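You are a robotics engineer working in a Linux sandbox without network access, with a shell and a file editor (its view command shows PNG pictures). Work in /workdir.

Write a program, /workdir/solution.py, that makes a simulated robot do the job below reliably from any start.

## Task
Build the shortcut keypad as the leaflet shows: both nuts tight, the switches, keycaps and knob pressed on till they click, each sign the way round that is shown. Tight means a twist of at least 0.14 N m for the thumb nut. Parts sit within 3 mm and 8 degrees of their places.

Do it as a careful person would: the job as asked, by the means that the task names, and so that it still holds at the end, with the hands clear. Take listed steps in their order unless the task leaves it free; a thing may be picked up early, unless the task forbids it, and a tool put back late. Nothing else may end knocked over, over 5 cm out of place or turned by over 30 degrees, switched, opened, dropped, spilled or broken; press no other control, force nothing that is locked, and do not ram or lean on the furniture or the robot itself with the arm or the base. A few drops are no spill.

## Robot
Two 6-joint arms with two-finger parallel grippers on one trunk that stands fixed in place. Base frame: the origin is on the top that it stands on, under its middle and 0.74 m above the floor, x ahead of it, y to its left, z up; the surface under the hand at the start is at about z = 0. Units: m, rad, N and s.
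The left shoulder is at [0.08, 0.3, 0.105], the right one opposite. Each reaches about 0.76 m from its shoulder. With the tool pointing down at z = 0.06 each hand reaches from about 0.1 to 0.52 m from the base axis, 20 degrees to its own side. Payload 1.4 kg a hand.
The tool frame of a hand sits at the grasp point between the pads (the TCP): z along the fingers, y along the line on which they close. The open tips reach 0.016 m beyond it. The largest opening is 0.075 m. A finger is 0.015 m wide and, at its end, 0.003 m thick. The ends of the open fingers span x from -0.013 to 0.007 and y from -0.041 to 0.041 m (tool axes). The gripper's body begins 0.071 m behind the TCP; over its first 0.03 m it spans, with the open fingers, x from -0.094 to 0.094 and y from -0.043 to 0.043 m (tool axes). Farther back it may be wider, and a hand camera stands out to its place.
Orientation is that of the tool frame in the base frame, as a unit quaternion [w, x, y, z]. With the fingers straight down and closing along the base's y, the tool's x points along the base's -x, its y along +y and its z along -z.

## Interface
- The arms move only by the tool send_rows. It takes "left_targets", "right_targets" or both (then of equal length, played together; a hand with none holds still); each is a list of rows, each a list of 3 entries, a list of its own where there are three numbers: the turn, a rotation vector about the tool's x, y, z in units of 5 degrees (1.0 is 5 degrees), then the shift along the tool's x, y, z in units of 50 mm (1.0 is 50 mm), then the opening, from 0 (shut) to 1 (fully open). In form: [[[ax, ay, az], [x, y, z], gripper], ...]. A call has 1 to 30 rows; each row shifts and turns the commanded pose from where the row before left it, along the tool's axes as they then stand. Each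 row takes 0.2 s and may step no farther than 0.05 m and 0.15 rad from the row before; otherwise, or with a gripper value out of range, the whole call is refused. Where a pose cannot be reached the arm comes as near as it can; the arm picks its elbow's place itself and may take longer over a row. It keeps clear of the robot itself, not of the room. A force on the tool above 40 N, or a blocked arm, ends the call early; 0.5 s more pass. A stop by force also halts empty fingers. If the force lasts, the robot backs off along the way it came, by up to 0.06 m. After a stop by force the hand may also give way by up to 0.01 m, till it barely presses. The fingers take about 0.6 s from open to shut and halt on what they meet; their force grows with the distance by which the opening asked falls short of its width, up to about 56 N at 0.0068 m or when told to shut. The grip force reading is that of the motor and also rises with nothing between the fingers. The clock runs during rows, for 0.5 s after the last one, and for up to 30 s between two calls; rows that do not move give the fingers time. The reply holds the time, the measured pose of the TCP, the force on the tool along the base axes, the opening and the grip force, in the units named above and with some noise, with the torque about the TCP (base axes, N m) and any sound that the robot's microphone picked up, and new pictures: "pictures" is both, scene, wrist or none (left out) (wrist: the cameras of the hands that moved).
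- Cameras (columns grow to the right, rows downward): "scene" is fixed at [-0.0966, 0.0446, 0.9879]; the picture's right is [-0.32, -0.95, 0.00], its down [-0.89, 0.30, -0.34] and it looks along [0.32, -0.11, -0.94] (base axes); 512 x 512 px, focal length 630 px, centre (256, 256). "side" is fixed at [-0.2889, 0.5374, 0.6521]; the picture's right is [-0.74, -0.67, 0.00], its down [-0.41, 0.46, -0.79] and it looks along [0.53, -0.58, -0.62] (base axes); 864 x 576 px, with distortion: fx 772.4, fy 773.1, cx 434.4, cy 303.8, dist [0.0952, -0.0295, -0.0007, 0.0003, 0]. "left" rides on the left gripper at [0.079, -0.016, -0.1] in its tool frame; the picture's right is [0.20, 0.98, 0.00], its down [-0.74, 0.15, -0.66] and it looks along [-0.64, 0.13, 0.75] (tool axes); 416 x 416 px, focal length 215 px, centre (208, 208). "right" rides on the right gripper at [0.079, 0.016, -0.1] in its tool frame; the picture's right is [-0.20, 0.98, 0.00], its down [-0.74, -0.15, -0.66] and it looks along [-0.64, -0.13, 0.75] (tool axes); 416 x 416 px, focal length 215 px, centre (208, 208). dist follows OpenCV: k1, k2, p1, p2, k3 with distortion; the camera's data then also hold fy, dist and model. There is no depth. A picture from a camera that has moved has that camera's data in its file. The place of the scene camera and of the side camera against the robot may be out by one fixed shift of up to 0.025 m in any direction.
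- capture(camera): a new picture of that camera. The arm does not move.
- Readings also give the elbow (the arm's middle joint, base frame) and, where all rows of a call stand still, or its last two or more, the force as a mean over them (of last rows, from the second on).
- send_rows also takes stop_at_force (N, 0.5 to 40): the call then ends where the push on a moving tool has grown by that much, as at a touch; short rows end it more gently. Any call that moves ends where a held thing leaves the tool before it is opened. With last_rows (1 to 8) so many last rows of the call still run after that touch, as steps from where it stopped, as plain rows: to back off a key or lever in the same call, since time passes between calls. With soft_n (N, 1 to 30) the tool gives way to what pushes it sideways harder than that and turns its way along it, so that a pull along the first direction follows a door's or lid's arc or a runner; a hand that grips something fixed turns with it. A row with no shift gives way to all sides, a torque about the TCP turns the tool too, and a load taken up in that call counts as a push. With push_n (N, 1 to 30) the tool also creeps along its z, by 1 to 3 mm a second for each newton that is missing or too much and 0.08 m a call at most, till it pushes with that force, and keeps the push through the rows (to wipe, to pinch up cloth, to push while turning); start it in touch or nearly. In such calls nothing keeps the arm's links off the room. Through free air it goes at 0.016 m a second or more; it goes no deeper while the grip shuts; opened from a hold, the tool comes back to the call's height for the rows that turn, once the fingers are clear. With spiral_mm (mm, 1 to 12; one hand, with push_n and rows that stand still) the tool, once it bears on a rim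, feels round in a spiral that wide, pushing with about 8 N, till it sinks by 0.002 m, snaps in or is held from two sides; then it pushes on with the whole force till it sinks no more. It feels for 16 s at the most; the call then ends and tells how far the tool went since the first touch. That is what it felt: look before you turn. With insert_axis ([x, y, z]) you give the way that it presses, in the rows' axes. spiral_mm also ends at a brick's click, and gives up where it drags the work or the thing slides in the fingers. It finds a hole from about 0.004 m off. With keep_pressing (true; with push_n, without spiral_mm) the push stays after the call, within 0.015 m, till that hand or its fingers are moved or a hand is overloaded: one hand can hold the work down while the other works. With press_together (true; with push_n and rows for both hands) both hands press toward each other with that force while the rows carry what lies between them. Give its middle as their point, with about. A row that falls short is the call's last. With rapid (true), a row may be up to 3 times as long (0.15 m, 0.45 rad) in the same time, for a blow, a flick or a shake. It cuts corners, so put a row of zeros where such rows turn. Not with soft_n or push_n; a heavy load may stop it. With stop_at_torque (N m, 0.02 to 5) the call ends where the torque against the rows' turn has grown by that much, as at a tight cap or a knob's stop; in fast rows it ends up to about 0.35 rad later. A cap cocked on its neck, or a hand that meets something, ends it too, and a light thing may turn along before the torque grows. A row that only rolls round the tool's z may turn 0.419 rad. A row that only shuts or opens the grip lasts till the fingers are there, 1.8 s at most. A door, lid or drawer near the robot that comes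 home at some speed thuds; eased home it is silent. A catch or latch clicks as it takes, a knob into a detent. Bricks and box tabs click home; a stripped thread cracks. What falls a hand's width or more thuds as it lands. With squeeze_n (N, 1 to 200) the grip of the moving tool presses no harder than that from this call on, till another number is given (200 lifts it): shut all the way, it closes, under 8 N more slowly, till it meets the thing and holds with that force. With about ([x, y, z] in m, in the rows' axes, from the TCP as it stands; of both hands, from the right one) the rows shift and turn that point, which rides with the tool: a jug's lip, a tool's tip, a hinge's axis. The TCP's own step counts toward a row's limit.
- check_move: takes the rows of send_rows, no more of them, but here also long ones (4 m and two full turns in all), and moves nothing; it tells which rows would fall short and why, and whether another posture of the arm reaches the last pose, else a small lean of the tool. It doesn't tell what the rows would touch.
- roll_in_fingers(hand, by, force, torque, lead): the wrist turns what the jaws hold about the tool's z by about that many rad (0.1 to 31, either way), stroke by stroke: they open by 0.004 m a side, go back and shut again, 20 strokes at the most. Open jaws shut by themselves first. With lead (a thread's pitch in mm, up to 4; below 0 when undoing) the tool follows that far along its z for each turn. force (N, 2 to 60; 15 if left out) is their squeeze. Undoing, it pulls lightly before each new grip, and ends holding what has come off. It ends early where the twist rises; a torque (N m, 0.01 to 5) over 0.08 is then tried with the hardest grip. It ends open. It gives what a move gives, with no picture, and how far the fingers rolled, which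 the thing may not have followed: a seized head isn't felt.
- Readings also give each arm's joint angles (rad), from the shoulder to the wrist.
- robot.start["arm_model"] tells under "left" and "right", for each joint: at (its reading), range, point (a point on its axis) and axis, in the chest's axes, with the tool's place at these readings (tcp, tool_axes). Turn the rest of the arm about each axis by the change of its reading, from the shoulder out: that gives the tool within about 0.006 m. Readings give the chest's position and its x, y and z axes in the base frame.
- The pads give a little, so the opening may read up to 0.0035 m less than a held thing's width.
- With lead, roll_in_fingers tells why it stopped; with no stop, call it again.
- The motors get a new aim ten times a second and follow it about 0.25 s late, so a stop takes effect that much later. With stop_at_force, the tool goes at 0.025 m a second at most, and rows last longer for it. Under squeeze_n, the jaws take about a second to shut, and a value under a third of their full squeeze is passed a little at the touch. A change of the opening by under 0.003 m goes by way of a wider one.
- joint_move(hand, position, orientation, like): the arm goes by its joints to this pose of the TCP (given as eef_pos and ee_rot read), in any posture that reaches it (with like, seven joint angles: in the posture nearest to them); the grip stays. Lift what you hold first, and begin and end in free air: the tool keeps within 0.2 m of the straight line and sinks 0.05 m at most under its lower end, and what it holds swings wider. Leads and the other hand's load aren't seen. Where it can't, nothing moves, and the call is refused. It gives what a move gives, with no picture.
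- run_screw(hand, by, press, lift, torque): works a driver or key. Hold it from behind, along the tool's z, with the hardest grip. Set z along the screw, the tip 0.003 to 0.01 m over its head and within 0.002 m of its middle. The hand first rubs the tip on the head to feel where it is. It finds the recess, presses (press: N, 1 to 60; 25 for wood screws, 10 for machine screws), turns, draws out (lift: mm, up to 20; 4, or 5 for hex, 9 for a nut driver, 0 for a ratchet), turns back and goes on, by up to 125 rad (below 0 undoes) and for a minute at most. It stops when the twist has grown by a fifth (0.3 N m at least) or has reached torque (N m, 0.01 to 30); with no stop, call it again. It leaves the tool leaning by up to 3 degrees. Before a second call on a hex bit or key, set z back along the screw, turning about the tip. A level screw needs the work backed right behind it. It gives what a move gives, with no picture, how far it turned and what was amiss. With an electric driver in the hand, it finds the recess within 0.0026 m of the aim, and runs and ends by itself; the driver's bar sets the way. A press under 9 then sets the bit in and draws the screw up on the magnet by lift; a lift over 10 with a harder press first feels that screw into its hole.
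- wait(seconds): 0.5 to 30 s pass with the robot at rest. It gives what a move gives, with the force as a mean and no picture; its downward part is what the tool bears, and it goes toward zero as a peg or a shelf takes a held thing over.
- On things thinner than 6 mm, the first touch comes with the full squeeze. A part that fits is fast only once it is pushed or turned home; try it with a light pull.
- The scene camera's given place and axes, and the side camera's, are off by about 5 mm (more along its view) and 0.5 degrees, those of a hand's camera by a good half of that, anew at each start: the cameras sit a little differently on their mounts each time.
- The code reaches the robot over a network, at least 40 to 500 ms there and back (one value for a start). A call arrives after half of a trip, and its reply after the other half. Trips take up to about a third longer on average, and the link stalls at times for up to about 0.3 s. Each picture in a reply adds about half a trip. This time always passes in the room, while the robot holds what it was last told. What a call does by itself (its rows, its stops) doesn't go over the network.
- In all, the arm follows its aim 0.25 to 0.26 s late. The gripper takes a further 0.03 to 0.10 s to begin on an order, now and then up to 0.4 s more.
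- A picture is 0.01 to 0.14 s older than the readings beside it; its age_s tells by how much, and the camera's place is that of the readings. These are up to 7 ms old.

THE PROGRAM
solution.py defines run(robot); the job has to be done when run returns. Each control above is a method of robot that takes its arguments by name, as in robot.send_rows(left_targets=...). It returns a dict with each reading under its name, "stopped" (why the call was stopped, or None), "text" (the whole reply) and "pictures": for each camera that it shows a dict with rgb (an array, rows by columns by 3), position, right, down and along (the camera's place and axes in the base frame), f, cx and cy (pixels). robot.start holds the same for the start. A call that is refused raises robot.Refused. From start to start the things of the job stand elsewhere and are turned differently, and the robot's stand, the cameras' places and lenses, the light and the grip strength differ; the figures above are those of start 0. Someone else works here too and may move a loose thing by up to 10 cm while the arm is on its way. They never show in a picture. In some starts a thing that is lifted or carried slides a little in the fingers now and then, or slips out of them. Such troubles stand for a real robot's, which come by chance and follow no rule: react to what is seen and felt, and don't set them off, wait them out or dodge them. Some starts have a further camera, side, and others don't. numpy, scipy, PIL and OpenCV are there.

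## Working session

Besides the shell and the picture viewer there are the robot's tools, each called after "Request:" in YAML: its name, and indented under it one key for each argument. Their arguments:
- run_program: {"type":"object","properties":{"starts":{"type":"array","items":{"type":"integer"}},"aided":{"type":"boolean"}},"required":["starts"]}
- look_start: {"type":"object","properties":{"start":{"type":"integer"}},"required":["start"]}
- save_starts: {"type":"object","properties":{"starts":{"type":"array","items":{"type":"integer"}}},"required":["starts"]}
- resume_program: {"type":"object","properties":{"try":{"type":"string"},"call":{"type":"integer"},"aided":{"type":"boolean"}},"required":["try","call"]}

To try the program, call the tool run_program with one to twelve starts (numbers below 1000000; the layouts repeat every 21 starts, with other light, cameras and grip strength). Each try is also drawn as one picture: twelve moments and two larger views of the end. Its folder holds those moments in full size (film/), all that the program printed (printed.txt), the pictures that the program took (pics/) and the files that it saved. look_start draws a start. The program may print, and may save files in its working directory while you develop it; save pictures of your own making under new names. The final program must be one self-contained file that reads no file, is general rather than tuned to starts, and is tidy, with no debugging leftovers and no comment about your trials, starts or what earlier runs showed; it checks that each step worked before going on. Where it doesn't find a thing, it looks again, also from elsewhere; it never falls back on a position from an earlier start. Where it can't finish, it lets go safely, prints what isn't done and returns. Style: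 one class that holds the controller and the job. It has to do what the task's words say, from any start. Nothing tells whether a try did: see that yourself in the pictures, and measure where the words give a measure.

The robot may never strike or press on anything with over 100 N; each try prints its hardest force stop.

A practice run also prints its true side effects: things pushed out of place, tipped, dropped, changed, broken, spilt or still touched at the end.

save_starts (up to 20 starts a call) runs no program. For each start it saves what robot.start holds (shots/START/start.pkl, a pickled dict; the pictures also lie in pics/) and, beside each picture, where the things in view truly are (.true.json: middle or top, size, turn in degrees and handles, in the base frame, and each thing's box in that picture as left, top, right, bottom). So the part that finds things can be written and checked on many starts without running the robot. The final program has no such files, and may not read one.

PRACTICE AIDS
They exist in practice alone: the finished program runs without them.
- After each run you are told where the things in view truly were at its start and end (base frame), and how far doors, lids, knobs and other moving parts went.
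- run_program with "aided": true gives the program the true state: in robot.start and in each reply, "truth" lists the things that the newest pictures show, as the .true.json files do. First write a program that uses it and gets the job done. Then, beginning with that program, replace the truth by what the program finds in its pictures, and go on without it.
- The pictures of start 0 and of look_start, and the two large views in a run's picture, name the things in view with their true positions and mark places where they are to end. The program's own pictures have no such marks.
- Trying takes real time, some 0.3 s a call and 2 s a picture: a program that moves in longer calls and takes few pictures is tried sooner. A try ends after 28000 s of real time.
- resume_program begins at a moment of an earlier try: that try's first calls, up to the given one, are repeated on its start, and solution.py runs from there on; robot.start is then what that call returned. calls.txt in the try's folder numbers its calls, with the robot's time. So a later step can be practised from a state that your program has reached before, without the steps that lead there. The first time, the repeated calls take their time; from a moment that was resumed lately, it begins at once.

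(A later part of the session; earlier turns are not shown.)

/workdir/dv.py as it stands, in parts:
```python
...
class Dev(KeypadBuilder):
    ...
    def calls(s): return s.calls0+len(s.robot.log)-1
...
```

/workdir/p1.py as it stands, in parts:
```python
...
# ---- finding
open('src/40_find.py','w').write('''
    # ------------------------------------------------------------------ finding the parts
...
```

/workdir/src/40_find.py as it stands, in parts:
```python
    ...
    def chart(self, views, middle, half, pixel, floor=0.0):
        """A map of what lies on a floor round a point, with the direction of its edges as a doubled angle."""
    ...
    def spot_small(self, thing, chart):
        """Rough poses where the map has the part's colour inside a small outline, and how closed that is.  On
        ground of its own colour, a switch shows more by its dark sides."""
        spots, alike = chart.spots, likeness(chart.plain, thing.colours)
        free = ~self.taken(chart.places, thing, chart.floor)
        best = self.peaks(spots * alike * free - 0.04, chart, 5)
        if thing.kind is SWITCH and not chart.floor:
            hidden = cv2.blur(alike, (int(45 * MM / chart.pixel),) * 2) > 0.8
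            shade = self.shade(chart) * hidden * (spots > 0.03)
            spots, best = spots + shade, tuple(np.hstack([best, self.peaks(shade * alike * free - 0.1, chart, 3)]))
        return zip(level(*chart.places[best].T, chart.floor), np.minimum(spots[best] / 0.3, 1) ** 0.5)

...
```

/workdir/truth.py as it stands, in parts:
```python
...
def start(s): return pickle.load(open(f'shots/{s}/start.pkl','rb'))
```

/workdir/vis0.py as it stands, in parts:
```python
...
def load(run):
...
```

```bash
cd /workdir && python - <<'E'
p='src/40_find.py'; s=open(p).read()
a="""            shade = self.shade(chart) * hidden * (spots > 0.03)
"""
b="""            ahead = chart.places[..., 0] > 0.06
            shade = self.shade(chart) * (hidden & ahead & (spots > 0.03))
"""
assert a in s; open(p,'w').write(s.replace(a,b))
E
./mk.sh; python fin.py; timeout 60 python off3.py runs/078_start418 runs/078_start421 && cp final.py solution.py && cp final.py final_079.py && cp -r src src_079; cmp solution.py final_079.py && echo ready
```

```text
1978 lines; long: []
unused defs ['run', '__init__', '__init__']
unused consts []
421   OLD (0.399 0.215)0.35 (0.444 -0.289)0.35 (0.199 -0.363)0.22
      NEW (0.399 0.215)0.35 (0.444 -0.289)0.35 (0.199 -0.363)0.22 | g0.43 s0.23 o0.26; g0.47 s0.23 o0.46; g0.65 s0.04 o0.12;[0, 0, 0, 0]
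418   OLD (0.289 -0.415)0.20 (0.137 -0.118)0.20 (0.182 -0.416)0.19
      NEW (0.474 0.069)0.33 (0.289 -0.415)0.20 (0.137 -0.118)0.20 | g0.91 s0.21 o0.07; g0.58 s0.04 o0.15; g0.85 s0.29 o0.46;[0, 0, 0, 0]
ready
```

Request:
run_program:
  starts: [439,460,424,425,426,427,428,429,430,431,432,433]

```text
start 439: the program ran to its end; ended at 1317 s after 861 calls; force stops 0; side effects: none; picture: runs/081_start439/film.png
truly, at the start (base frame, m): keypad base middle [0.238, -0.069, 0.019], turned -91.0 degrees; circuit board middle [0.383, -0.226, 0.015], turned 131.0 degrees; switch plate middle [0.453, -0.126, 0.012], turned -84.0 degrees; thumb nut middle [0.346, -0.093, 0.007], turned -158.0 degrees; thumb nut middle [0.1, 0.03, 0.007], turned 75.0 degrees; red key switch middle [0.389, 0.02, 0.008], turned -174.0 degrees; blue key switch middle [0.146, 0.138, 0.008], turned 93.0 degrees; yellow key switch middle [0.266, 0.188, 0.008], turned 3.0 degrees; green key switch middle [0.345, 0.138, 0.008], turned -83.0 degrees; brown key switch middle [0.484, 0.08, 0.008], turned -172.0 degrees; teal keycap middle [0.268, -0.308, 0.006], turned 100.0 degrees; orange keycap middle [0.14, -0.306, 0.006], turned -122.0 degrees; purple keycap middle [0.089, -0.122, 0.006], turned -67.0 degrees; pink keycap middle [0.239, -0.238, 0.006], turned 54.0 degrees; cream keycap middle [0.154, -0.115, 0.006], turned -146.0 degrees; knurled knob middle [0.285, 0.131, 0.009], turned -142.0 degrees
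truly, at the end (base frame, m): keypad base middle [0.236, -0.07, 0.019], turned -92.0 degrees; circuit board middle [0.243, -0.07, 0.027], turned -92.0 degrees; switch plate middle [0.243, -0.07, 0.023], turned -91.0 degrees; thumb nut middle [0.245, 0.025, 0.032], turned 165.0 degrees; thumb nut middle [0.24, -0.165, 0.032], turned 40.0 degrees; red key switch middle [0.244, -0.01, 0.028], turned 89.0 degrees; blue key switch middle [0.244, -0.034, 0.028], turned -1.0 degrees; yellow key switch middle [0.243, -0.058, 0.028], turned -1.0 degrees; green key switch middle [0.242, -0.082, 0.028], turned 178.0 degrees; brown key switch middle [0.242, -0.106, 0.028], turned 178.0 degrees; teal keycap middle [0.244, -0.01, 0.037], turned -92.0 degrees; orange keycap middle [0.244, -0.034, 0.037], turned -91.0 degrees; purple keycap middle [0.243, -0.058, 0.037], turned -92.0 degrees; pink keycap middle [0.242, -0.082, 0.037], turned -92.0 degrees; cream keycap middle [0.242, -0.106, 0.037], turned -92.0 degrees; knurled knob middle [0.241, -0.13, 0.034], turned 129.0 degrees
The keypad is built.

start 460: the program ran to its end; ended at 1410 s after 1051 calls; force stops 0; side effects: none; picture: runs/081_start460/film.png
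truly, at the start (base frame, m): keypad base middle [0.238, -0.069, 0.019], turned -91.0 degrees; circuit board middle [0.383, -0.226, 0.015], turned 131.0 degrees; switch plate middle [0.453, -0.126, 0.012], turned -84.0 degrees; thumb nut middle [0.346, -0.093, 0.007], turned -158.0 degrees; thumb nut middle [0.1, 0.03, 0.007], turned 75.0 degrees; red key switch middle [0.389, 0.02, 0.008], turned -174.0 degrees; blue key switch middle [0.146, 0.138, 0.008], turned 93.0 degrees; yellow key switch middle [0.266, 0.188, 0.008], turned 3.0 degrees; green key switch middle [0.345, 0.138, 0.008], turned -83.0 degrees; brown key switch middle [0.484, 0.08, 0.008], turned -172.0 degrees; teal keycap middle [0.268, -0.308, 0.006], turned 100.0 degrees; orange keycap middle [0.14, -0.306, 0.006], turned -122.0 degrees; purple keycap middle [0.089, -0.122, 0.006], turned -67.0 degrees; pink keycap middle [0.239, -0.238, 0.006], turned 54.0 degrees; cream keycap middle [0.154, -0.115, 0.006], turned -146.0 degrees; knurled knob middle [0.285, 0.131, 0.009], turned -142.0 degrees
truly, at the end (base frame, m): keypad base middle [0.236, -0.07, 0.019], turned -92.0 degrees; circuit board middle [0.243, -0.071, 0.027], turned -92.0 degrees; switch plate middle [0.243, -0.071, 0.023], turned 88.0 degrees; thumb nut middle [0.24, -0.165, 0.032], turned 178.0 degrees; thumb nut middle [0.247, 0.025, 0.032], turned 40.0 degrees; red key switch middle [0.245, -0.011, 0.028], turned 178.0 degrees; blue key switch middle [0.244, -0.035, 0.028], turned -2.0 degrees; yellow key switch middle [0.243, -0.059, 0.028], turned -2.0 degrees; green key switch middle [0.242, -0.083, 0.028], turned -92.0 degrees; brown key switch middle [0.242, -0.107, 0.028], turned 88.0 degrees; teal keycap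 middle [0.245, -0.011, 0.037], turned -93.0 degrees; orange keycap middle [0.244, -0.035, 0.037], turned -93.0 degrees; purple keycap middle [0.243, -0.059, 0.037], turned -92.0 degrees; pink keycap middle [0.242, -0.083, 0.037], turned -92.0 degrees; cream keycap middle [0.242, -0.107, 0.037], turned -92.0 degrees; knurled knob middle [0.241, -0.131, 0.034], turned 123.0 degrees
The keypad is built.

start 424: the program ran to its end; ended at 1129 s after 890 calls; force stops 0; side effects: none; picture: runs/081_start424/film.png
truly, at the start (base frame, m): keypad base middle [0.197, -0.121, 0.019], turned -1.0 degrees; circuit board middle [0.377, 0.032, 0.015], turned -106.0 degrees; switch plate middle [0.419, -0.099, 0.012], turned -89.0 degrees; thumb nut middle [0.237, 0.086, 0.007], turned 18.0 degrees; thumb nut middle [0.295, 0.24, 0.007], turned 139.0 degrees; red key switch middle [0.125, -0.007, 0.008], turned 159.0 degrees; blue key switch middle [0.282, -0.271, 0.008], turned -159.0 degrees; yellow key switch middle [0.288, -0.045, 0.008], turned -152.0 degrees; green key switch middle [0.107, 0.137, 0.008], turned 30.0 degrees; brown key switch middle [0.298, 0.002, 0.008], turned 175.0 degrees; teal keycap middle [0.123, -0.385, 0.006], turned 31.0 degrees; orange keycap middle [0.171, -0.305, 0.006], turned -69.0 degrees; purple keycap middle [0.247, -0.031, 0.006], turned -33.0 degrees; pink keycap middle [0.144, -0.261, 0.006], turned -88.0 degrees; cream keycap middle [0.178, -0.216, 0.006], turned 90.0 degrees; knurled knob middle [0.225, -0.36, 0.009], turned -159.0 degrees
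truly, at the end (base frame, m): keypad base middle [0.197, -0.122, 0.019], turned -1.0 degrees; circuit board middle [0.198, -0.115, 0.027], turned -1.0 degrees; switch plate middle [0.198, -0.115, 0.023], turned 179.0 degrees; thumb nut middle [0.102, -0.113, 0.032], turned -20.0 degrees; thumb nut middle [0.292, -0.116, 0.032], turned 41.0 degrees; red key switch middle [0.138, -0.114, 0.028], turned 88.0 degrees; yellow key switch middle [0.186, -0.115, 0.028], turned 179.0 degrees; green key switch middle [0.21, -0.115, 0.028], turned -2.0 degrees; brown key switch middle [0.234, -0.115, 0.028], turned 179.0 degrees; teal keycap middle [0.138, -0.114, 0.037], turned -1.0 degrees; orange keycap middle [0.162, -0.114, 0.037], turned -1.0 degrees; purple keycap middle [0.186, -0.115, 0.037], turned -1.0 degrees; pink keycap middle [0.21, -0.115, 0.037], turned -1.0 degrees; cream keycap middle [0.234, -0.115, 0.037], turned -1.0 degrees; knurled knob middle [0.258, -0.116, 0.034], turned -161.0 degrees; pointer knob middle [0.225, -0.482, 0.01], turned -70.0 degrees
The keypad is built.

start 425: the program ran to its end; ended at 1348 s after 1269 calls; force stops 0; side effects: none; picture: runs/081_start425/film.png
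truly, at the start (base frame, m): keypad base middle [0.226, 0.323, 0.019], turned -85.0 degrees; circuit board middle [0.166, 0.101, 0.009], turned -148.0 degrees; switch plate middle [0.44, 0.339, 0.012], turned -89.0 degrees; thumb nut middle [0.312, 0.394, 0.007], turned -63.0 degrees; thumb nut middle [0.329, 0.445, 0.007], turned 32.0 degrees; red key switch middle [0.363, 0.407, 0.008], turned 175.0 degrees; blue key switch middle [0.269, 0.542, 0.008], turned 44.0 degrees; yellow key switch middle [0.028, 0.488, 0.008], turned 165.0 degrees; green key switch middle [0.416, 0.571, 0.008], turned -122.0 degrees; brown key switch middle [0.143, 0.243, 0.008], turned 34.0 degrees; teal keycap middle [0.381, 0.151, 0.006], turned -118.0 degrees; orange keycap middle [0.413, 0.023, 0.006], turned 80.0 degrees; purple keycap middle [0.302, 0.027, 0.006], turned -105.0 degrees; pink keycap middle [0.11, 0.376, 0.006], turned 3.0 degrees; cream keycap middle [0.435, 0.146, 0.006], turned -101.0 degrees; knurled knob middle [0.336, 0.145, 0.009], turned -81.0 degrees
truly, at the end (base frame, m): keypad base middle [0.224, 0.323, 0.019], turned -85.0 degrees; circuit board middle [0.23, 0.323, 0.027], turned -85.0 degrees; switch plate middle [0.23, 0.323, 0.023], turned -85.0 degrees; thumb nut middle [0.239, 0.229, 0.032], turned -90.0 degrees; thumb nut middle [0.222, 0.418, 0.032], turned 0.0 degrees; red key switch middle [0.225, 0.383, 0.028], turned 95.0 degrees; blue key switch middle [0.227, 0.359, 0.028], turned 5.0 degrees; yellow key switch middle [0.229, 0.335, 0.028], turned 95.0 degrees; green key switch middle [0.231, 0.311, 0.028], turned -175.0 degrees; brown key switch middle [0.234, 0.287, 0.028], turned 95.0 degrees; teal keycap middle [0.225,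 0.383, 0.037], turned -84.0 degrees; orange keycap middle [0.227, 0.359, 0.037], turned -85.0 degrees; purple keycap middle [0.229, 0.335, 0.037], turned -84.0 degrees; pink keycap middle [0.231, 0.311, 0.037], turned -85.0 degrees; cream keycap middle [0.234, 0.287, 0.037], turned -85.0 degrees; knurled knob middle [0.236, 0.263, 0.034], turned -43.0 degrees
Trying again: the blue switch does not go in
Trying again: the fingers do not come down beside the pink keycap
Trying again: the fingers do not come down beside the pink keycap
The keypad is built.

start 426: the program ran to its end; ended at 1243 s after 1022 calls; force stops 0; side effects: none; picture: runs/081_start426/film.png
truly, at the start (base frame, m): keypad base middle [0.263, -0.046, 0.019], turned -93.0 degrees; circuit board middle [0.347, 0.0, 0.019], turned -90.0 degrees; switch plate middle [0.42, 0.008, 0.012], turned -87.0 degrees; thumb nut middle [0.12, 0.158, 0.007], turned 100.0 degrees; thumb nut middle [0.134, 0.327, 0.007], turned 157.0 degrees; red key switch middle [0.296, 0.275, 0.008], turned -45.0 degrees; blue key switch middle [0.35, 0.2, 0.008], turned -9.0 degrees; yellow key switch middle [0.171, 0.258, 0.008], turned -158.0 degrees; green key switch middle [0.338, 0.135, 0.008], turned 4.0 degrees; brown key switch middle [0.147, 0.081, 0.008], turned 124.0 degrees; teal keycap middle [0.099, -0.16, 0.006], turned -95.0 degrees; orange keycap middle [0.155, -0.298, 0.006], turned -67.0 degrees; purple keycap middle [0.289, 0.137, 0.006], turned -104.0 degrees; pink keycap middle [0.059, -0.102, 0.006], turned -94.0 degrees; cream keycap middle [0.139, -0.062, 0.006], turned -23.0 degrees; knurled knob middle [0.242, -0.22, 0.009], turned -172.0 degrees
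truly, at the end (base frame, m): keypad base middle [0.262, -0.046, 0.019], turned -94.0 degrees; circuit board middle [0.268, -0.046, 0.027], turned -94.0 degrees; switch plate middle [0.268, -0.046, 0.023], turned -94.0 degrees; thumb nut middle [0.263, -0.141, 0.032], turned 72.0 degrees; thumb nut middle [0.275, 0.049, 0.032], turned -53.0 degrees; red key switch middle [0.272, 0.014, 0.028], turned -94.0 degrees; blue key switch middle [0.271, -0.01, 0.028], turned -4.0 degrees; yellow key switch middle [0.269, -0.034, 0.028], turned 177.0 degrees; green key switch middle [0.268, -0.058, 0.028], turned -5.0 degrees; brown key switch middle [0.266, -0.082, 0.028], turned 176.0 degrees; teal keycap middle [0.272, 0.014, 0.037], turned -94.0 degrees; orange keycap middle [0.271, -0.01, 0.037], turned -94.0 degrees; purple keycap middle [0.269, -0.034, 0.037], turned -94.0 degrees; pink keycap middle [0.268, -0.058, 0.037], turned -94.0 degrees; cream keycap middle [0.266, -0.082, 0.037], turned -93.0 degrees; knurled knob middle [0.264, -0.106, 0.034], turned -174.0 degrees
Trying again: the board slipped out of the fingers
The keypad is built.

start 427: the program ran to its end; ended at 1269 s after 995 calls; force stops 0; side effects: none; picture: runs/081_start427/film.png
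truly, at the start (base frame, m): keypad base middle [0.248, 0.164, 0.019], turned -88.0 degrees; circuit board middle [0.362, 0.27, 0.018], turned 74.0 degrees; switch plate middle [0.424, 0.194, 0.012], turned -97.0 degrees; thumb nut middle [0.11, 0.218, 0.007], turned -30.0 degrees; thumb nut middle [0.165, 0.267, 0.007], turned -56.0 degrees; red key switch middle [0.158, 0.127, 0.008], turned 171.0 degrees; blue key switch middle [0.222, 0.328, 0.008], turned -24.0 degrees; yellow key switch middle [0.398, 0.485, 0.008], turned 75.0 degrees; green key switch middle [0.451, 0.34, 0.008], turned -58.0 degrees; brown key switch middle [0.183, 0.445, 0.008], turned -142.0 degrees; teal keycap middle [0.317, 0.036, 0.006], turned 131.0 degrees; orange keycap middle [0.249, 0.0, 0.006], turned 75.0 degrees; purple keycap middle [0.401, -0.021, 0.006], turned -180.0 degrees; pink keycap middle [0.221, -0.098, 0.006], turned 108.0 degrees; cream keycap middle [0.046, 0.159, 0.006], turned -148.0 degrees; knurled knob middle [0.119, -0.013, 0.009], turned 148.0 degrees
truly, at the end (base frame, m): keypad base middle [0.248, 0.164, 0.019], turned -89.0 degrees; circuit board middle [0.255, 0.163, 0.027], turned -88.0 degrees; switch plate middle [0.254, 0.163, 0.023], turned -89.0 degrees; thumb nut middle [0.252, 0.259, 0.032], turned 2.0 degrees; thumb nut middle [0.257, 0.069, 0.032], turned -84.0 degrees; red key switch middle [0.253, 0.223, 0.028], turned -89.0 degrees; blue key switch middle [0.254, 0.199, 0.028], turned 1.0 degrees; yellow key switch middle [0.254, 0.175, 0.028], turned 1.0 degrees; green key switch middle [0.255, 0.151, 0.028], turned -89.0 degrees; brown key switch middle [0.256, 0.127, 0.028], turned -178.0 degrees; teal keycap middle [0.253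, 0.223, 0.037], turned -89.0 degrees; orange keycap middle [0.254, 0.199, 0.037], turned -88.0 degrees; purple keycap middle [0.254, 0.175, 0.037], turned -88.0 degrees; pink keycap middle [0.255, 0.151, 0.037], turned -88.0 degrees; cream keycap middle [0.256, 0.127, 0.037], turned -88.0 degrees; knurled knob middle [0.256, 0.103, 0.034], turned 150.0 degrees
The keypad is built.

start 428: the program ran to its end; ended at 1490 s after 932 calls; force stops 0; side effects: none; picture: runs/081_start428/film.png
truly, at the start (base frame, m): keypad base middle [0.245, -0.097, 0.019], turned -88.0 degrees; circuit board middle [0.347, -0.05, 0.019], turned -90.0 degrees; switch plate middle [0.444, -0.081, 0.012], turned -91.0 degrees; thumb nut middle [0.156, -0.057, 0.007], turned -140.0 degrees; thumb nut middle [0.171, 0.258, 0.007], turned -149.0 degrees; red key switch middle [0.336, 0.105, 0.008], turned 78.0 degrees; blue key switch middle [0.416, 0.086, 0.008], turned 12.0 degrees; green key switch middle [0.457, 0.051, 0.008], turned 83.0 degrees; brown key switch middle [0.306, 0.195, 0.008], turned 145.0 degrees; teal keycap middle [0.415, -0.248, 0.006], turned -149.0 degrees; orange keycap middle [0.226, -0.363, 0.006], turned 136.0 degrees; purple keycap middle [0.317, -0.233, 0.006], turned 66.0 degrees; pink keycap middle [0.149, -0.106, 0.006], turned -177.0 degrees; cream keycap middle [0.37, -0.318, 0.006], turned 175.0 degrees; knurled knob middle [0.249, -0.278, 0.009], turned 130.0 degrees; output transformer middle [0.39, -0.45, 0.022], turned -90.0 degrees
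truly, at the end (base frame, m): keypad base middle [0.244, -0.097, 0.019], turned -89.0 degrees; circuit board middle [0.25, -0.098, 0.027], turned -89.0 degrees; switch plate middle [0.25, -0.098, 0.023], turned -89.0 degrees; thumb nut middle [0.248, -0.002, 0.032], turned -164.0 degrees; thumb nut middle [0.253, -0.192, 0.032], turned 112.0 degrees; red key switch middle [0.249, -0.038, 0.028], turned 92.0 degrees; blue key switch middle [0.25, -0.062, 0.028], turned -88.0 degrees; yellow key switch middle [0.25, -0.086, 0.028], turned 1.0 degrees; green key switch middle [0.251, -0.11, 0.028], turned -179.0 degrees; brown key switch middle [0.251, -0.134, 0.028], turned -89.0 degrees; teal keycap middle [0.249, -0.038, 0.037], turned -89.0 degrees; orange keycap middle [0.25, -0.062, 0.037], turned -88.0 degrees; purple keycap middle [0.25, -0.086, 0.037], turned -88.0 degrees; pink keycap middle [0.251, -0.11, 0.037], turned -88.0 degrees; cream keycap middle [0.251, -0.134, 0.037], turned -89.0 degrees; knurled knob middle [0.252, -0.158, 0.034], turned 130.0 degrees
The keypad is built.

start 429: the program ran to its end; ended at 1494 s after 980 calls; force stops 0; side effects: none; picture: runs/081_start429/film.png
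truly, at the start (base frame, m): keypad base middle [0.239, -0.114, 0.019], turned -91.0 degrees; circuit board middle [0.366, 0.194, 0.009], turned 88.0 degrees; switch plate middle [0.436, -0.097, 0.012], turned -99.0 degrees; thumb nut middle [0.271, 0.144, 0.007], turned 61.0 degrees; thumb nut middle [0.21, 0.037, 0.007], turned 147.0 degrees; red key switch middle [0.13, 0.013, 0.008], turned -80.0 degrees; blue key switch middle [0.282, 0.034, 0.008], turned 146.0 degrees; yellow key switch middle [0.132, -0.058, 0.008], turned -81.0 degrees; green key switch middle [0.196, 0.185, 0.008], turned 50.0 degrees; brown key switch middle [0.152, 0.129, 0.008], turned 8.0 degrees; teal keycap middle [0.388, -0.314, 0.006], turned -107.0 degrees; orange keycap middle [0.15, -0.184, 0.006], turned -102.0 degrees; purple keycap middle [0.172, -0.233, 0.006], turned -76.0 degrees; pink keycap middle [0.166, -0.32, 0.006], turned 54.0 degrees; cream keycap middle [0.295, -0.338, 0.006], turned 145.0 degrees; knurled knob middle [0.338, -0.175, 0.009], turned -53.0 degrees
truly, at the end (base frame, m): keypad base middle [0.239, -0.114, 0.019], turned -91.0 degrees; circuit board middle [0.246, -0.114, 0.027], turned -91.0 degrees; switch plate middle [0.246, -0.114, 0.023], turned -91.0 degrees; thumb nut middle [0.244, -0.209, 0.032], turned 30.0 degrees; thumb nut middle [0.248, -0.019, 0.032], turned 118.0 degrees; red key switch middle [0.247, -0.054, 0.028], turned -91.0 degrees; blue key switch middle [0.247, -0.078, 0.028], turned 179.0 degrees; yellow key switch middle [0.246, -0.102, 0.028], turned -91.0 degrees; green key switch middle [0.246, -0.126, 0.028], turned -2.0 degrees; brown key switch middle [0.245, -0.15, 0.028], turned -91.0 degrees; teal keycap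 middle [0.247, -0.054, 0.037], turned -92.0 degrees; orange keycap middle [0.247, -0.078, 0.037], turned -91.0 degrees; purple keycap middle [0.246, -0.102, 0.037], turned -91.0 degrees; pink keycap middle [0.246, -0.126, 0.037], turned -91.0 degrees; cream keycap middle [0.245, -0.15, 0.037], turned -91.0 degrees; knurled knob middle [0.245, -0.174, 0.034], turned -53.0 degrees
The keypad is built.

start 430: the program ran to its end; ended at 536 s after 1228 calls; force stops 0; side effects: none; picture: runs/081_start430/film.png
truly, at the start (base frame, m): keypad base middle [0.246, 0.096, 0.019], turned -91.0 degrees; circuit board middle [0.38, 0.178, 0.017], turned 73.0 degrees; switch plate middle [0.429, 0.093, 0.012], turned -93.0 degrees; thumb nut middle [0.239, 0.367, 0.007], turned -111.0 degrees; thumb nut middle [0.116, 0.243, 0.007], turned 99.0 degrees; red key switch middle [0.231, 0.43, 0.008], turned -119.0 degrees; blue key switch middle [0.3, 0.349, 0.008], turned 20.0 degrees; yellow key switch middle [0.219, 0.242, 0.008], turned 117.0 degrees; green key switch middle [0.151, 0.341, 0.008], turned 16.0 degrees; brown key switch middle [0.27, 0.307, 0.008], turned -2.0 degrees; teal keycap middle [0.195, -0.076, 0.006], turned 63.0 degrees; orange keycap middle [0.23, -0.237, 0.006], turned -108.0 degrees; purple keycap middle [0.078, -0.132, 0.006], turned -36.0 degrees; pink keycap middle [0.321, -0.15, 0.006], turned 155.0 degrees; cream keycap middle [0.277, -0.095, 0.006], turned 152.0 degrees; knurled knob middle [0.351, -0.073, 0.009], turned 125.0 degrees
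truly, at the end (base frame, m): keypad base middle [0.245, 0.096, 0.019], turned -91.0 degrees; circuit board middle [0.252, 0.095, 0.027], turned -91.0 degrees; switch plate middle [0.252, 0.095, 0.023], turned -91.0 degrees; thumb nut middle [0.253, 0.191, 0.032], turned -141.0 degrees; thumb nut middle [0.065, 0.235, 0.007], turned 98.0 degrees; red key switch middle [0.231, 0.43, 0.008], turned -119.0 degrees; blue key switch middle [0.3, 0.349, 0.008], turned 20.0 degrees; yellow key switch middle [0.219, 0.242, 0.008], turned 117.0 degrees; green key switch middle [0.151, 0.341, 0.008], turned 16.0 degrees; brown key switch middle [0.27, 0.307, 0.008], turned -2.0 degrees; teal keycap middle [0.195, -0.076, 0.006], turned 63.0 degrees; orange keycap middle [0.23, -0.237, 0.006], turned -108.0 degrees; purple keycap middle [0.078, -0.132, 0.006], turned -36.0 degrees; pink keycap middle [0.321, -0.15, 0.006], turned 155.0 degrees; cream keycap middle [0.277, -0.095, 0.006], turned 152.0 degrees; knurled knob middle [0.351, -0.073, 0.009], turned 125.0 degrees
Stopped: no hand can reach the second nut
Not done: second nut, yellow switch, blue switch, red switch, green switch, brown switch, teal keycap, orange keycap, purple keycap, pink keycap, cream keycap, knob

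start 431: the program ran to its end; ended at 1650 s after 1221 calls; force stops 0; side effects: none; picture: runs/081_start431/film.png
truly, at the start (base frame, m): keypad base middle [0.232, -0.081, 0.019], turned -77.0 degrees; circuit board middle [0.352, -0.102, 0.019], turned -95.0 degrees; switch plate middle [0.455, -0.108, 0.01], turned -85.0 degrees; thumb nut middle [0.045, 0.073, 0.007], turned 32.0 degrees; thumb nut middle [0.341, 0.089, 0.007], turned -116.0 degrees; red key switch middle [0.234, -0.259, 0.008], turned -53.0 degrees; blue key switch middle [0.417, 0.141, 0.008], turned -136.0 degrees; yellow key switch middle [0.312, 0.141, 0.008], turned -30.0 degrees; green key switch middle [0.104, 0.176, 0.008], turned -142.0 degrees; brown key switch middle [0.16, 0.108, 0.008], turned 77.0 degrees; teal keycap middle [0.137, -0.035, 0.006], turned 95.0 degrees; orange keycap middle [0.26, -0.38, 0.006], turned 161.0 degrees; purple keycap middle [0.139, -0.246, 0.006], turned -72.0 degrees; pink keycap middle [0.289, -0.229, 0.006], turned 1.0 degrees; cream keycap middle [0.397, -0.317, 0.006], turned -53.0 degrees; knurled knob middle [0.116, -0.15, 0.009], turned -84.0 degrees
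truly, at the end (base frame, m): keypad base middle [0.231, -0.082, 0.019], turned -77.0 degrees; circuit board middle [0.237, -0.081, 0.027], turned -77.0 degrees; switch plate middle [0.237, -0.081, 0.023], turned -77.0 degrees; thumb nut middle [0.259, -0.173, 0.032], turned -54.0 degrees; thumb nut middle [0.217, 0.012, 0.032], turned -167.0 degrees; red key switch middle [0.224, -0.022, 0.028], turned -77.0 degrees; blue key switch middle [0.23, -0.046, 0.028], turned -167.0 degrees; yellow key switch middle [0.235, -0.069, 0.028], turned -77.0 degrees; green key switch middle [0.24, -0.092, 0.028], turned -167.0 degrees; brown key switch middle [0.245, -0.116, 0.028], turned 13.0 degrees; teal keycap middle [0.224, -0.022, 0.037], turned -77.0 degrees; orange keycap middle [0.23, -0.046, 0.037], turned -77.0 degrees; purple keycap middle [0.235, -0.069, 0.037], turned -77.0 degrees; pink keycap middle [0.24, -0.092, 0.037], turned -76.0 degrees; cream keycap middle [0.245, -0.116, 0.037], turned -77.0 degrees; knurled knob middle [0.251, -0.139, 0.034], turned -129.0 degrees
Trying again: the fingers missed the plate
Trying again: the second nut slipped out of the fingers
Trying again: the green switch is not between the fingers
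Trying again: the green switch does not go in
Trying again: the fingers missed the green switch
The keypad is built.

start 432: the program ran to its end; ended at 1176 s after 790 calls; force stops 0; side effects: none; picture: runs/081_start432/film.png
truly, at the start (base frame, m): keypad base middle [0.266, 0.108, 0.019], turned -88.0 degrees; circuit board middle [0.35, 0.091, 0.019], turned -93.0 degrees; switch plate middle [0.427, 0.1, 0.012], turned -90.0 degrees; thumb nut middle [0.27, 0.317, 0.007], turned 86.0 degrees; thumb nut middle [0.172, 0.367, 0.007], turned -2.0 degrees; red key switch middle [0.192, 0.245, 0.008], turned 68.0 degrees; blue key switch middle [0.414, 0.313, 0.008], turned -66.0 degrees; yellow key switch middle [0.274, 0.262, 0.008], turned 55.0 degrees; green key switch middle [0.325, 0.375, 0.008], turned -124.0 degrees; brown key switch middle [0.368, 0.376, 0.008], turned 18.0 degrees; teal keycap middle [0.161, 0.078, 0.006], turned -172.0 degrees; orange keycap middle [0.143, 0.145, 0.006], turned 105.0 degrees; purple keycap middle [0.332, -0.051, 0.006], turned 90.0 degrees; pink keycap middle [0.104, 0.096, 0.006], turned -47.0 degrees; cream keycap middle [0.068, -0.136, 0.006], turned 161.0 degrees; knurled knob middle [0.149, -0.084, 0.009], turned 171.0 degrees
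truly, at the end (base frame, m): keypad base middle [0.265, 0.108, 0.019], turned -88.0 degrees; circuit board middle [0.272, 0.108, 0.027], turned -88.0 degrees; switch plate middle [0.272, 0.108, 0.023], turned -88.0 degrees; thumb nut middle [0.269, 0.203, 0.032], turned 57.0 degrees; thumb nut middle [0.275, 0.013, 0.032], turned -28.0 degrees; red key switch middle [0.27, 0.168, 0.028], turned 92.0 degrees; blue key switch middle [0.271, 0.144, 0.028], turned -88.0 degrees; yellow key switch middle [0.271, 0.12, 0.028], turned 91.0 degrees; green key switch middle [0.272, 0.096, 0.028], turned -178.0 degrees; brown key switch middle [0.273, 0.072, 0.028], turned 2.0 degrees; teal keycap middle [0.27, 0.168, 0.037], turned -89.0 degrees; orange keycap middle [0.271, 0.144, 0.037], turned -89.0 degrees; purple keycap middle [0.271, 0.12, 0.037], turned -88.0 degrees; pink keycap middle [0.272, 0.096, 0.037], turned -89.0 degrees; cream keycap middle [0.273, 0.072, 0.037], turned -89.0 degrees; knurled knob middle [0.273, 0.048, 0.034], turned 176.0 degrees
The keypad is built.

start 433: the program ran to its end; ended at 1321 s after 896 calls; force stops 0; side effects: none; picture: runs/081_start433/film.png
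truly, at the start (base frame, m): keypad base middle [0.157, 0.022, 0.019], turned 89.0 degrees; circuit board middle [0.302, -0.014, 0.019], turned -103.0 degrees; switch plate middle [0.377, -0.05, 0.012], turned -90.0 degrees; thumb nut middle [0.387, 0.142, 0.007], turned 11.0 degrees; thumb nut middle [0.055, 0.135, 0.007], turned 169.0 degrees; red key switch middle [0.165, 0.179, 0.008], turned -162.0 degrees; blue key switch middle [0.098, 0.167, 0.008], turned 20.0 degrees; yellow key switch middle [0.281, 0.263, 0.008], turned -150.0 degrees; green key switch middle [0.302, 0.153, 0.008], turned -16.0 degrees; brown key switch middle [0.12, 0.203, 0.008], turned 39.0 degrees; teal keycap middle [0.32, -0.369, 0.006], turned 68.0 degrees; orange keycap middle [0.151, -0.141, 0.006], turned 44.0 degrees; purple keycap middle [0.302, -0.328, 0.006], turned -105.0 degrees; pink keycap middle [0.051, -0.143, 0.006], turned -61.0 degrees; cream keycap middle [0.112, -0.215, 0.006], turned -58.0 degrees; knurled knob middle [0.388, -0.194, 0.009], turned -119.0 degrees
truly, at the end (base frame, m): keypad base middle [0.157, 0.022, 0.019], turned 89.0 degrees; circuit board middle [0.15, 0.022, 0.027], turned 89.0 degrees; switch plate middle [0.15, 0.022, 0.023], turned -91.0 degrees; thumb nut middle [0.147, -0.073, 0.032], turned -22.0 degrees; thumb nut middle [0.152, 0.117, 0.032], turned 128.0 degrees; red key switch middle [0.149, -0.038, 0.028], turned 89.0 degrees; blue key switch middle [0.149, -0.014, 0.028], turned -1.0 degrees; yellow key switch middle [0.15, 0.01, 0.028], turned 179.0 degrees; green key switch middle [0.15, 0.034, 0.028], turned -2.0 degrees; brown key switch middle [0.151, 0.058, 0.028], turned 88.0 degrees; teal keycap middle [0.149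, -0.038, 0.037], turned 89.0 degrees; orange keycap middle [0.149, -0.014, 0.037], turned 89.0 degrees; purple keycap middle [0.15, 0.01, 0.037], turned 88.0 degrees; pink keycap middle [0.15, 0.034, 0.037], turned 90.0 degrees; cream keycap middle [0.151, 0.058, 0.037], turned 88.0 degrees; knurled knob middle [0.151, 0.082, 0.034], turned -117.0 degrees
Trying again: the cream keycap is not between the fingers
The keypad is built.
```

View /workdir/runs/081_start430/film.png

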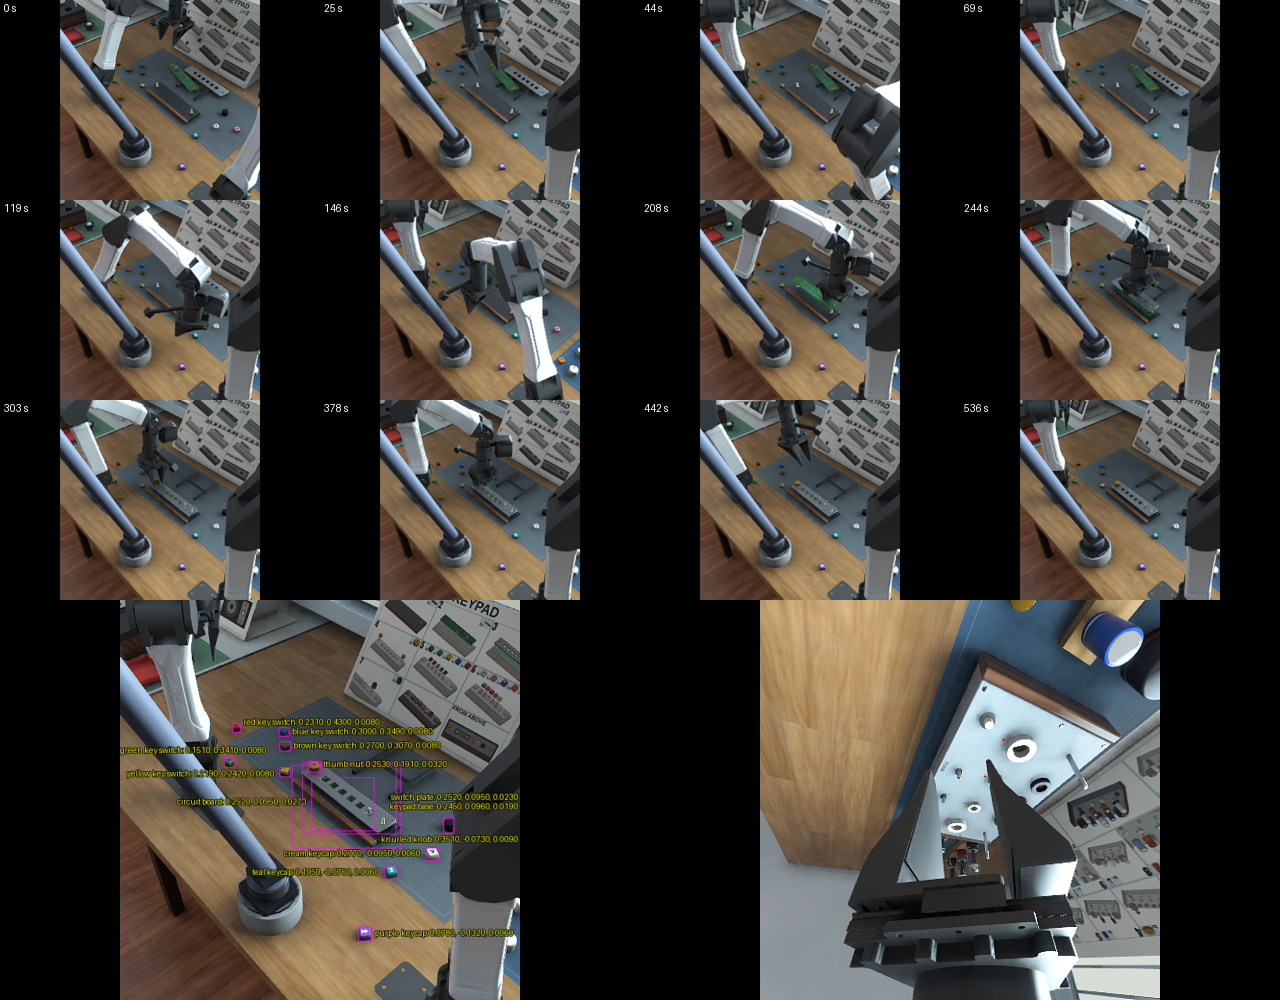

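Request:
save_starts:
  starts: [430]

```text
shots/430: start.pkl, pics/000_scene.true.json, pics/000_right.true.json, pics/000_left.true.json, pics/000_side.true.json
```

```bash
cd /workdir; sed -n '/    def grasps/,/def keypad_shape/p' solution.py; sed -n '/    def steps/,/    def push/p' solution.py; python - <<'E'
import pickle,itertools
s=pickle.load(open('shots/430/start.pkl','rb'))
for k in('left','right'): print(s['arm_model'][k]['point'][:2],s['arm_model'][k]['range'])
L=[l.split() for l in open('runs/081_start430/calls.txt')]
print([(k,g[0][0],g[0][1],len(g)) for k,g in ((k,list(g)) for k,g in itertools.groupby(L,key=lambda l:l[3]))][-26:])
E
```

```text
    def grasps(self, kind):
        """Ways to hold a part: the tool's poses in the part's frame, before and after the grip has set the part
        straight between the pads, how awkward each is, and which will do to mount it or to roll it upright."""
        if kind is PLATE:
            yaw, pitch, roll, along = grid([0, 180], span(30, 15), span(18, 6), [0, -20, 20])
        else:
            yaws = np.arange(0, 360, 180 if kind.turns == 1 and not kind.upright else 90 if kind.long else 15)
            yaws = yaws[(yaws % 90 != 45) | (kind.turns == 0)]
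            yaw, pitch, roll, along = grid(yaws, span(36, 12), span(12, 12), 0)
        square = np.round(yaw / 90) * 90 if kind.turns else yaw
        plain = (roll == 0) & (abs(pitch) <= 15 * kind.long) & (yaw == square)
        height = np.where(plain | kind.long, kind.tips, 1.5 * MM)
        shift = kind.handle - (along + 20 * (kind is PLATE)) * MM * np.cos(yaw * DEG)
        poses = []
        for spun, tipped in (yaw, roll), (square, roll * (kind is PLATE)):
            lean = frame(turn(np.outer(pitch, [0, DEG, 0])) @ turn(np.outer(tipped, [DEG, 0, 0])), [0, 0, 0])
            spin = level(yaw=spun * DEG) @ DOWN @ lean @ level(-PAD, 0, 4 * MM - TIP)
            tips = carry(spin, self.hand_points(kind.width)[:8])[..., 2].reshape(-1, 4, 2).min(1)
            poses.append(level(shift, 0, height - (tips.max(1) if kind is PLATE else tips.min(1))) @ spin)
        blind = (kind is BOARD) * (1 - np.cos(yaw * DEG))
        awkward = (abs(pitch) / 12) ** 1.3 + abs(roll) / 4 + abs(along) / 15 + abs(yaw - square) / 12 + blind
        rolling = (poses[1][:, 0, 2] < -0.5) & (yaw % 180 == 0)
        return *poses, awkward, np.flatnonzero(plain if kind.upright else rolling)

    def effort(self, arm, thing, tools, opening):
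        """What speaks against these poses of the tool; infinite where they are out of reach."""
        joints, reached = self.solve(arm, tools, 0.05)
        effort, joints, tools = np.full(reached.shape, np.inf), joints[reached], tools[reached]
        if reached.any():
            room = np.minimum(joints - arm.limits[:, 0], arm.limits[:, 1] - joints).min(-1)
            points = carry(tools, self.hand_points(thing.kind.width + opening))
            body = points[:, 64:, 2] - NUT.entry * self.under(points[:, 64:, :2], self.base)
            crowded = self.crowding(points, thing) + (6 - body.min(1) / MM).clip(0)
            cramped = (0.2 - norm(tools[:, :2, 3] - arm.points[0, :2], axis=-1)).clip(0) * 20
            stretched = 8 * (1.2 - joints[:, 2]).clip(0)
            effort[reached] = 0.6 * crowded + 4 * (0.2 - room).clip(0) + cramped + stretched + 0.2 * abs(joints[:, 0])
        return effort

    def targets(self, thing):
        """The equally good poses of a part on the keypad; for a tumbled one, poses on the table from which it
        topples the rest of a quarter turn."""
        kind = thing.kind
        if not kind.upright:
            tipped = twist([0, 0, 0, 0, -ROLL, 0]) @ level(*-kind.middle)
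            return self.free_spots(thing) @ level(z=-carry(tipped, thing.shape[:, :3])[:, 2].min()) @ tipped
        turns = kind.turns or 12
        return self.base.pose @ level(thing.x, 0, kind.seat, np.arange(turns) * 2 * np.pi / turns)

    def free_spots(self, thing, near=(0.28, 0)):
        """Poses on the open table where a part can be put down to take a new grip."""
        poses = level(*grid(np.arange(0.14, 0.4, 0.02), span(0.4, 0.02), 0, np.arange(0, 360, 45) * DEG))
        outline = grid(*(span(half + 0.012, 0.018) for half in thing.kind.half[:2]), 0.005).T
        costs = self.crowding(carry(poses, outline), thing, 0.025) + 40 * norm(poses[:, :2, 3] - near, axis=1)
        chosen = []
        for pose in poses[np.argsort(costs)]:
            if len(chosen) < 24 and all(norm(pose - other) > 0.07 for other in chosen):
                chosen.append(pose)
        return np.array(chosen)

    def easiest(self, arm, thing, spots, hold):
        """The spot to which an arm can best bring a frame on its tool, or None."""
        tools = spots @ inv(hold)
        efforts = self.effort(arm, thing, tools, 6 * MM)
        usable = (i for i in np.argsort(efforts) if efforts[i] < 20 and self.in_reach(arm, tools[i], {}, 3 * MM))
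        return next((spots[i] for i in usable), None)

    def plan(self, thing):
        """Chooses the arm, the grip and where to bring a part: to the keypad, or first to a free spot.  One
        that has come to lie on the keypad may lean or sit in a hole; it is gripped low and goes to a free spot."""
        before, after, awkward, plain = self.grasps(thing.kind)
        for tool in thing.tried:
            awkward = awkward + 4 * (norm((thing.pose @ before - tool) * [1, 1, 1, 30], axis=(1, 2)) < 0.25)
        perched = thing.slot is None and not thing.kind.long and thing.pose[2, 3] > 9 * MM
        awkward[plain] += 8 * (perched and thing.kind.upright)
        targets, direct, picks, places, verdicts = self.targets(thing), [], [], [], {}
        for arm in self.arms:
            if abs(arm.gap - thing.kind.width - OPENING - 2 * MM) > 5.5 * MM:
                self.grip(arm, thing.kind.width + OPENING)
            tools = targets[:, None] @ after[plain]
            placing = sum(self.effort(arm, thing, level(z=rise) @ tools, 6 * MM)
                          for rise in (0, thing.kind.entry - thing.kind.seat))
            if thing.kind in (SWITCH, CAP, KNOB):
                placing += 25 * abs(tools[..., :3, 1] @ self.base.pose[:3, 0])
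            picking = self.effort(arm, thing, thing.pose @ before, OPENING) + awkward
            swings = abs(wrap(heading(targets) - heading(thing.pose))) * (0.7 if thing.kind.long else 0.1)
            direct += [(picking[i] + costs.min(), arm, i, targets[costs.argmin()], thing.kind.upright)
                       for i, costs in zip(plain, placing.T + swings) if not perched]
            picks.append(picking)
            places.append(placing.min(0) + awkward[plain])

        def staged():
            spots = self.free_spots(thing)
            onward = np.min([self.effort(arm, thing, spots[:, None] @ after[plain], OPENING) + placing
                             for arm, placing in zip(self.arms, places)], (0, 2))
            if thing.kind is PLATE:
                spots = spots @ frame(inv(levelled(thing.pose))[:3, :3] @ thing.pose[:3, :3],
                                      [0, 0, PLATE.half[1] * abs(thing.pose[2, 1])])
            for arm, picking in zip(self.arms, picks):
                usable = np.flatnonzero(picking < np.inf)
                staging = self.effort(arm, thing, spots @ after[usable, None], 6 * MM) + onward
                yield from ((picking[i] + 4 + costs.min(), arm, i, spots[costs.argmin()], False)
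                            for i, costs in zip(usable, staging))

        for limit, more in (4 + np.min(picks) + np.min(places), list), (np.inf, staged):
            options = [(cost + 2 * (10 - margin), margin * MM, *option)
                       for cost, *option in [*direct, *more()] for margin in (10, 6, 2)]
            for cost, margin, arm, i, goal, final in sorted(options, key=lambda option: option[0]):
                if (cost < limit and self.in_reach(arm, thing.pose @ before[i], verdicts, margin)
                        and self.in_reach(arm, goal @ after[i], verdicts, 5 * MM)):
                    return Record(arm=arm, grasp=before[i], hold=inv(after[i]), goal=goal, final=final, margin=margin)
        raise Stuck('no hand can reach the %s' % thing.name)

    def in_reach(self, arm, tool, verdicts, margin):
        """Asks the robot whether it would come down to a pose, and a margin past it, without meeting itself."""
        key = arm.name, tool.tobytes(), margin
        if key not in verdicts:
            self.make_way(arm)
            hover = backed(tool, HOVER)
            around = np.array([[0, 0, -3], [2, 0, -1], [0, 2, -1], [-2, 0, -1], [0, -2, -1]]) * margin / 2
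            poses = [at_height(hover, max(CRUISE, hover[2, 3])), hover, backed(tool, HOVER / 2)]
            joints, reached = self.above(arm, np.array([*poses, *level(*around.T) @ tool]))
            path = self.approach(arm, joints)
            verdicts[key] = reached.all() and self.solve(arm, tool, 0.015)[1] and self.allowed(arm, path)
        return verdicts[key]

    # ------------------------------------------------------------------ watching the keypad and the hand

    def keypad_shape(self, eye, floor, pivot=np.eye(4)):
    def steps(self, arm, path):
        """The tool's shift and turn from each joint aim to the next."""
        poses = self.chain(arm, np.array(path))[0]
        return np.array([untwist(step) for step in inv(poses[:-1]) @ poses[1:]]).reshape(-1, 2, 3)

    def command(self, control, arm, path, **options):
        """Hands joint aims to a control as rows, and counts the clicks of parts that latch or spring out."""
        rows = [[(spin / (5 * DEG)).tolist(), (shift / 0.05).tolist(), arm.opening]
                for shift, spin in self.steps(arm, [arm.aim, *path])]
        try:
            reply = control(**{arm.name + '_targets': rows}, **options)
        except self.robot.Refused as refusal:
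            raise Mishap('the robot refused a move: %s' % refusal) from None
        heard = re.findall(r'\w+', reply.get('heard') or '')
        self.sounds += heard
        self.clicks += heard.count('snap') - heard.count('pop')
        self.sprung += heard.count('pop')
        return reply

    def send(self, arm, path, free=True, look=False, **options):
        """Plays joint aims, one a row, and notes where the arm has got to."""
        longest = np.array([0.046, 0.142]) * (3 if options.get('rapid') else 1)
        path = self.within(arm, path)
        for _ in range(3):
            counts = (norm(self.steps(arm, [arm.aim, *path]), axis=2) / longest).max(1)
            path = [aim for start, goal, count in zip([arm.aim, *path], path, counts)
                    for aim in np.linspace(start, goal, int(count) + 2)[1:]]
        if len(path) + look > 30:
            self.send(arm, path[:24], free, **options)
            return self.send(arm, path[24:], free, look, **options)
        self.reply = self.command(self.robot.send_rows, arm, path + path[-1:] * look,
                                  pictures='wrist' if look else 'none', **options)
        motor = self.read_joints(arm)
        arm.motor, arm.aim = motor, motor + self.lag(arm, path, motor, free)
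        arm.link = np.clip(arm.link, motor - BACKLASH, motor + BACKLASH)
        arm.gap = self.reply[arm.name + '_finger_gap']
        if arm.load and arm.gap < arm.load.kind.width - 5 * MM:
            raise Mishap('the %s slipped out of the fingers' % arm.load.name)
        if self.reply['stopped'] and 'stop_at_torque' not in options:
            raise Mishap('the %s arm was stopped: %s' % (arm.name, self.reply['stopped']))
        return self.make_view(arm) if look else None

    def push(self, arm):
[[0.06, 0.3, -0.0409], [0.08, 0.2998, 0.0]] [[-2.58309, 3.01942], [-1.53589, 2.05949], [0.0, 0.0], [0.03491, 3.05433], [-1.53589, 1.53589], [0.03491, 3.10669], [-2.05949, 2.05949]]
[[0.06, -0.3, -0.0409], [0.08, -0.2998, 0.0]] [[-2.58309, 3.01942], [-1.53589, 2.05949], [0.0, 0.0], [0.03491, 3.05433], [-1.53589, 1.53589], [0.03491, 3.10669], [-2.05949, 2.05949]]
[('send_rows', '131', '263.6', 5), ('check_move', '136', '268.6', 1), ('send_rows', '137', '271.2', 1), ('check_move', '138', '271.4', 1), ('send_rows', '139', '272.2', 8), ('check_move', '147', '279.9', 1), ('send_rows', '148', '282.5', 10), ('check_move', '158', '292.1', 2), ('send_rows', '160', '295.6', 67), ('check_move', '227', '415.0', 1), ('send_rows', '228', '417.8', 1), ('check_move', '229', '418.0', 24), ('send_rows', '253', '423.1', 1), ('check_move', '254', '423.2', 1), ('send_rows', '255', '427.2', 1), ('check_move', '256', '427.4', 1), ('send_rows', '257', '430.0', 1), ('check_move', '258', '430.3', 1), ('send_rows', '259', '435.8', 1), ('check_move', '260', '436.0', 1), ('send_rows', '261', '437.9', 1), ('check_move', '262', '438.0', 1), ('send_rows', '263', '439.4', 1), ('check_move', '264', '441.9', 1), ('send_rows', '265', '444.6', 1), ('check_move', '266', '444.8', 963)]
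```

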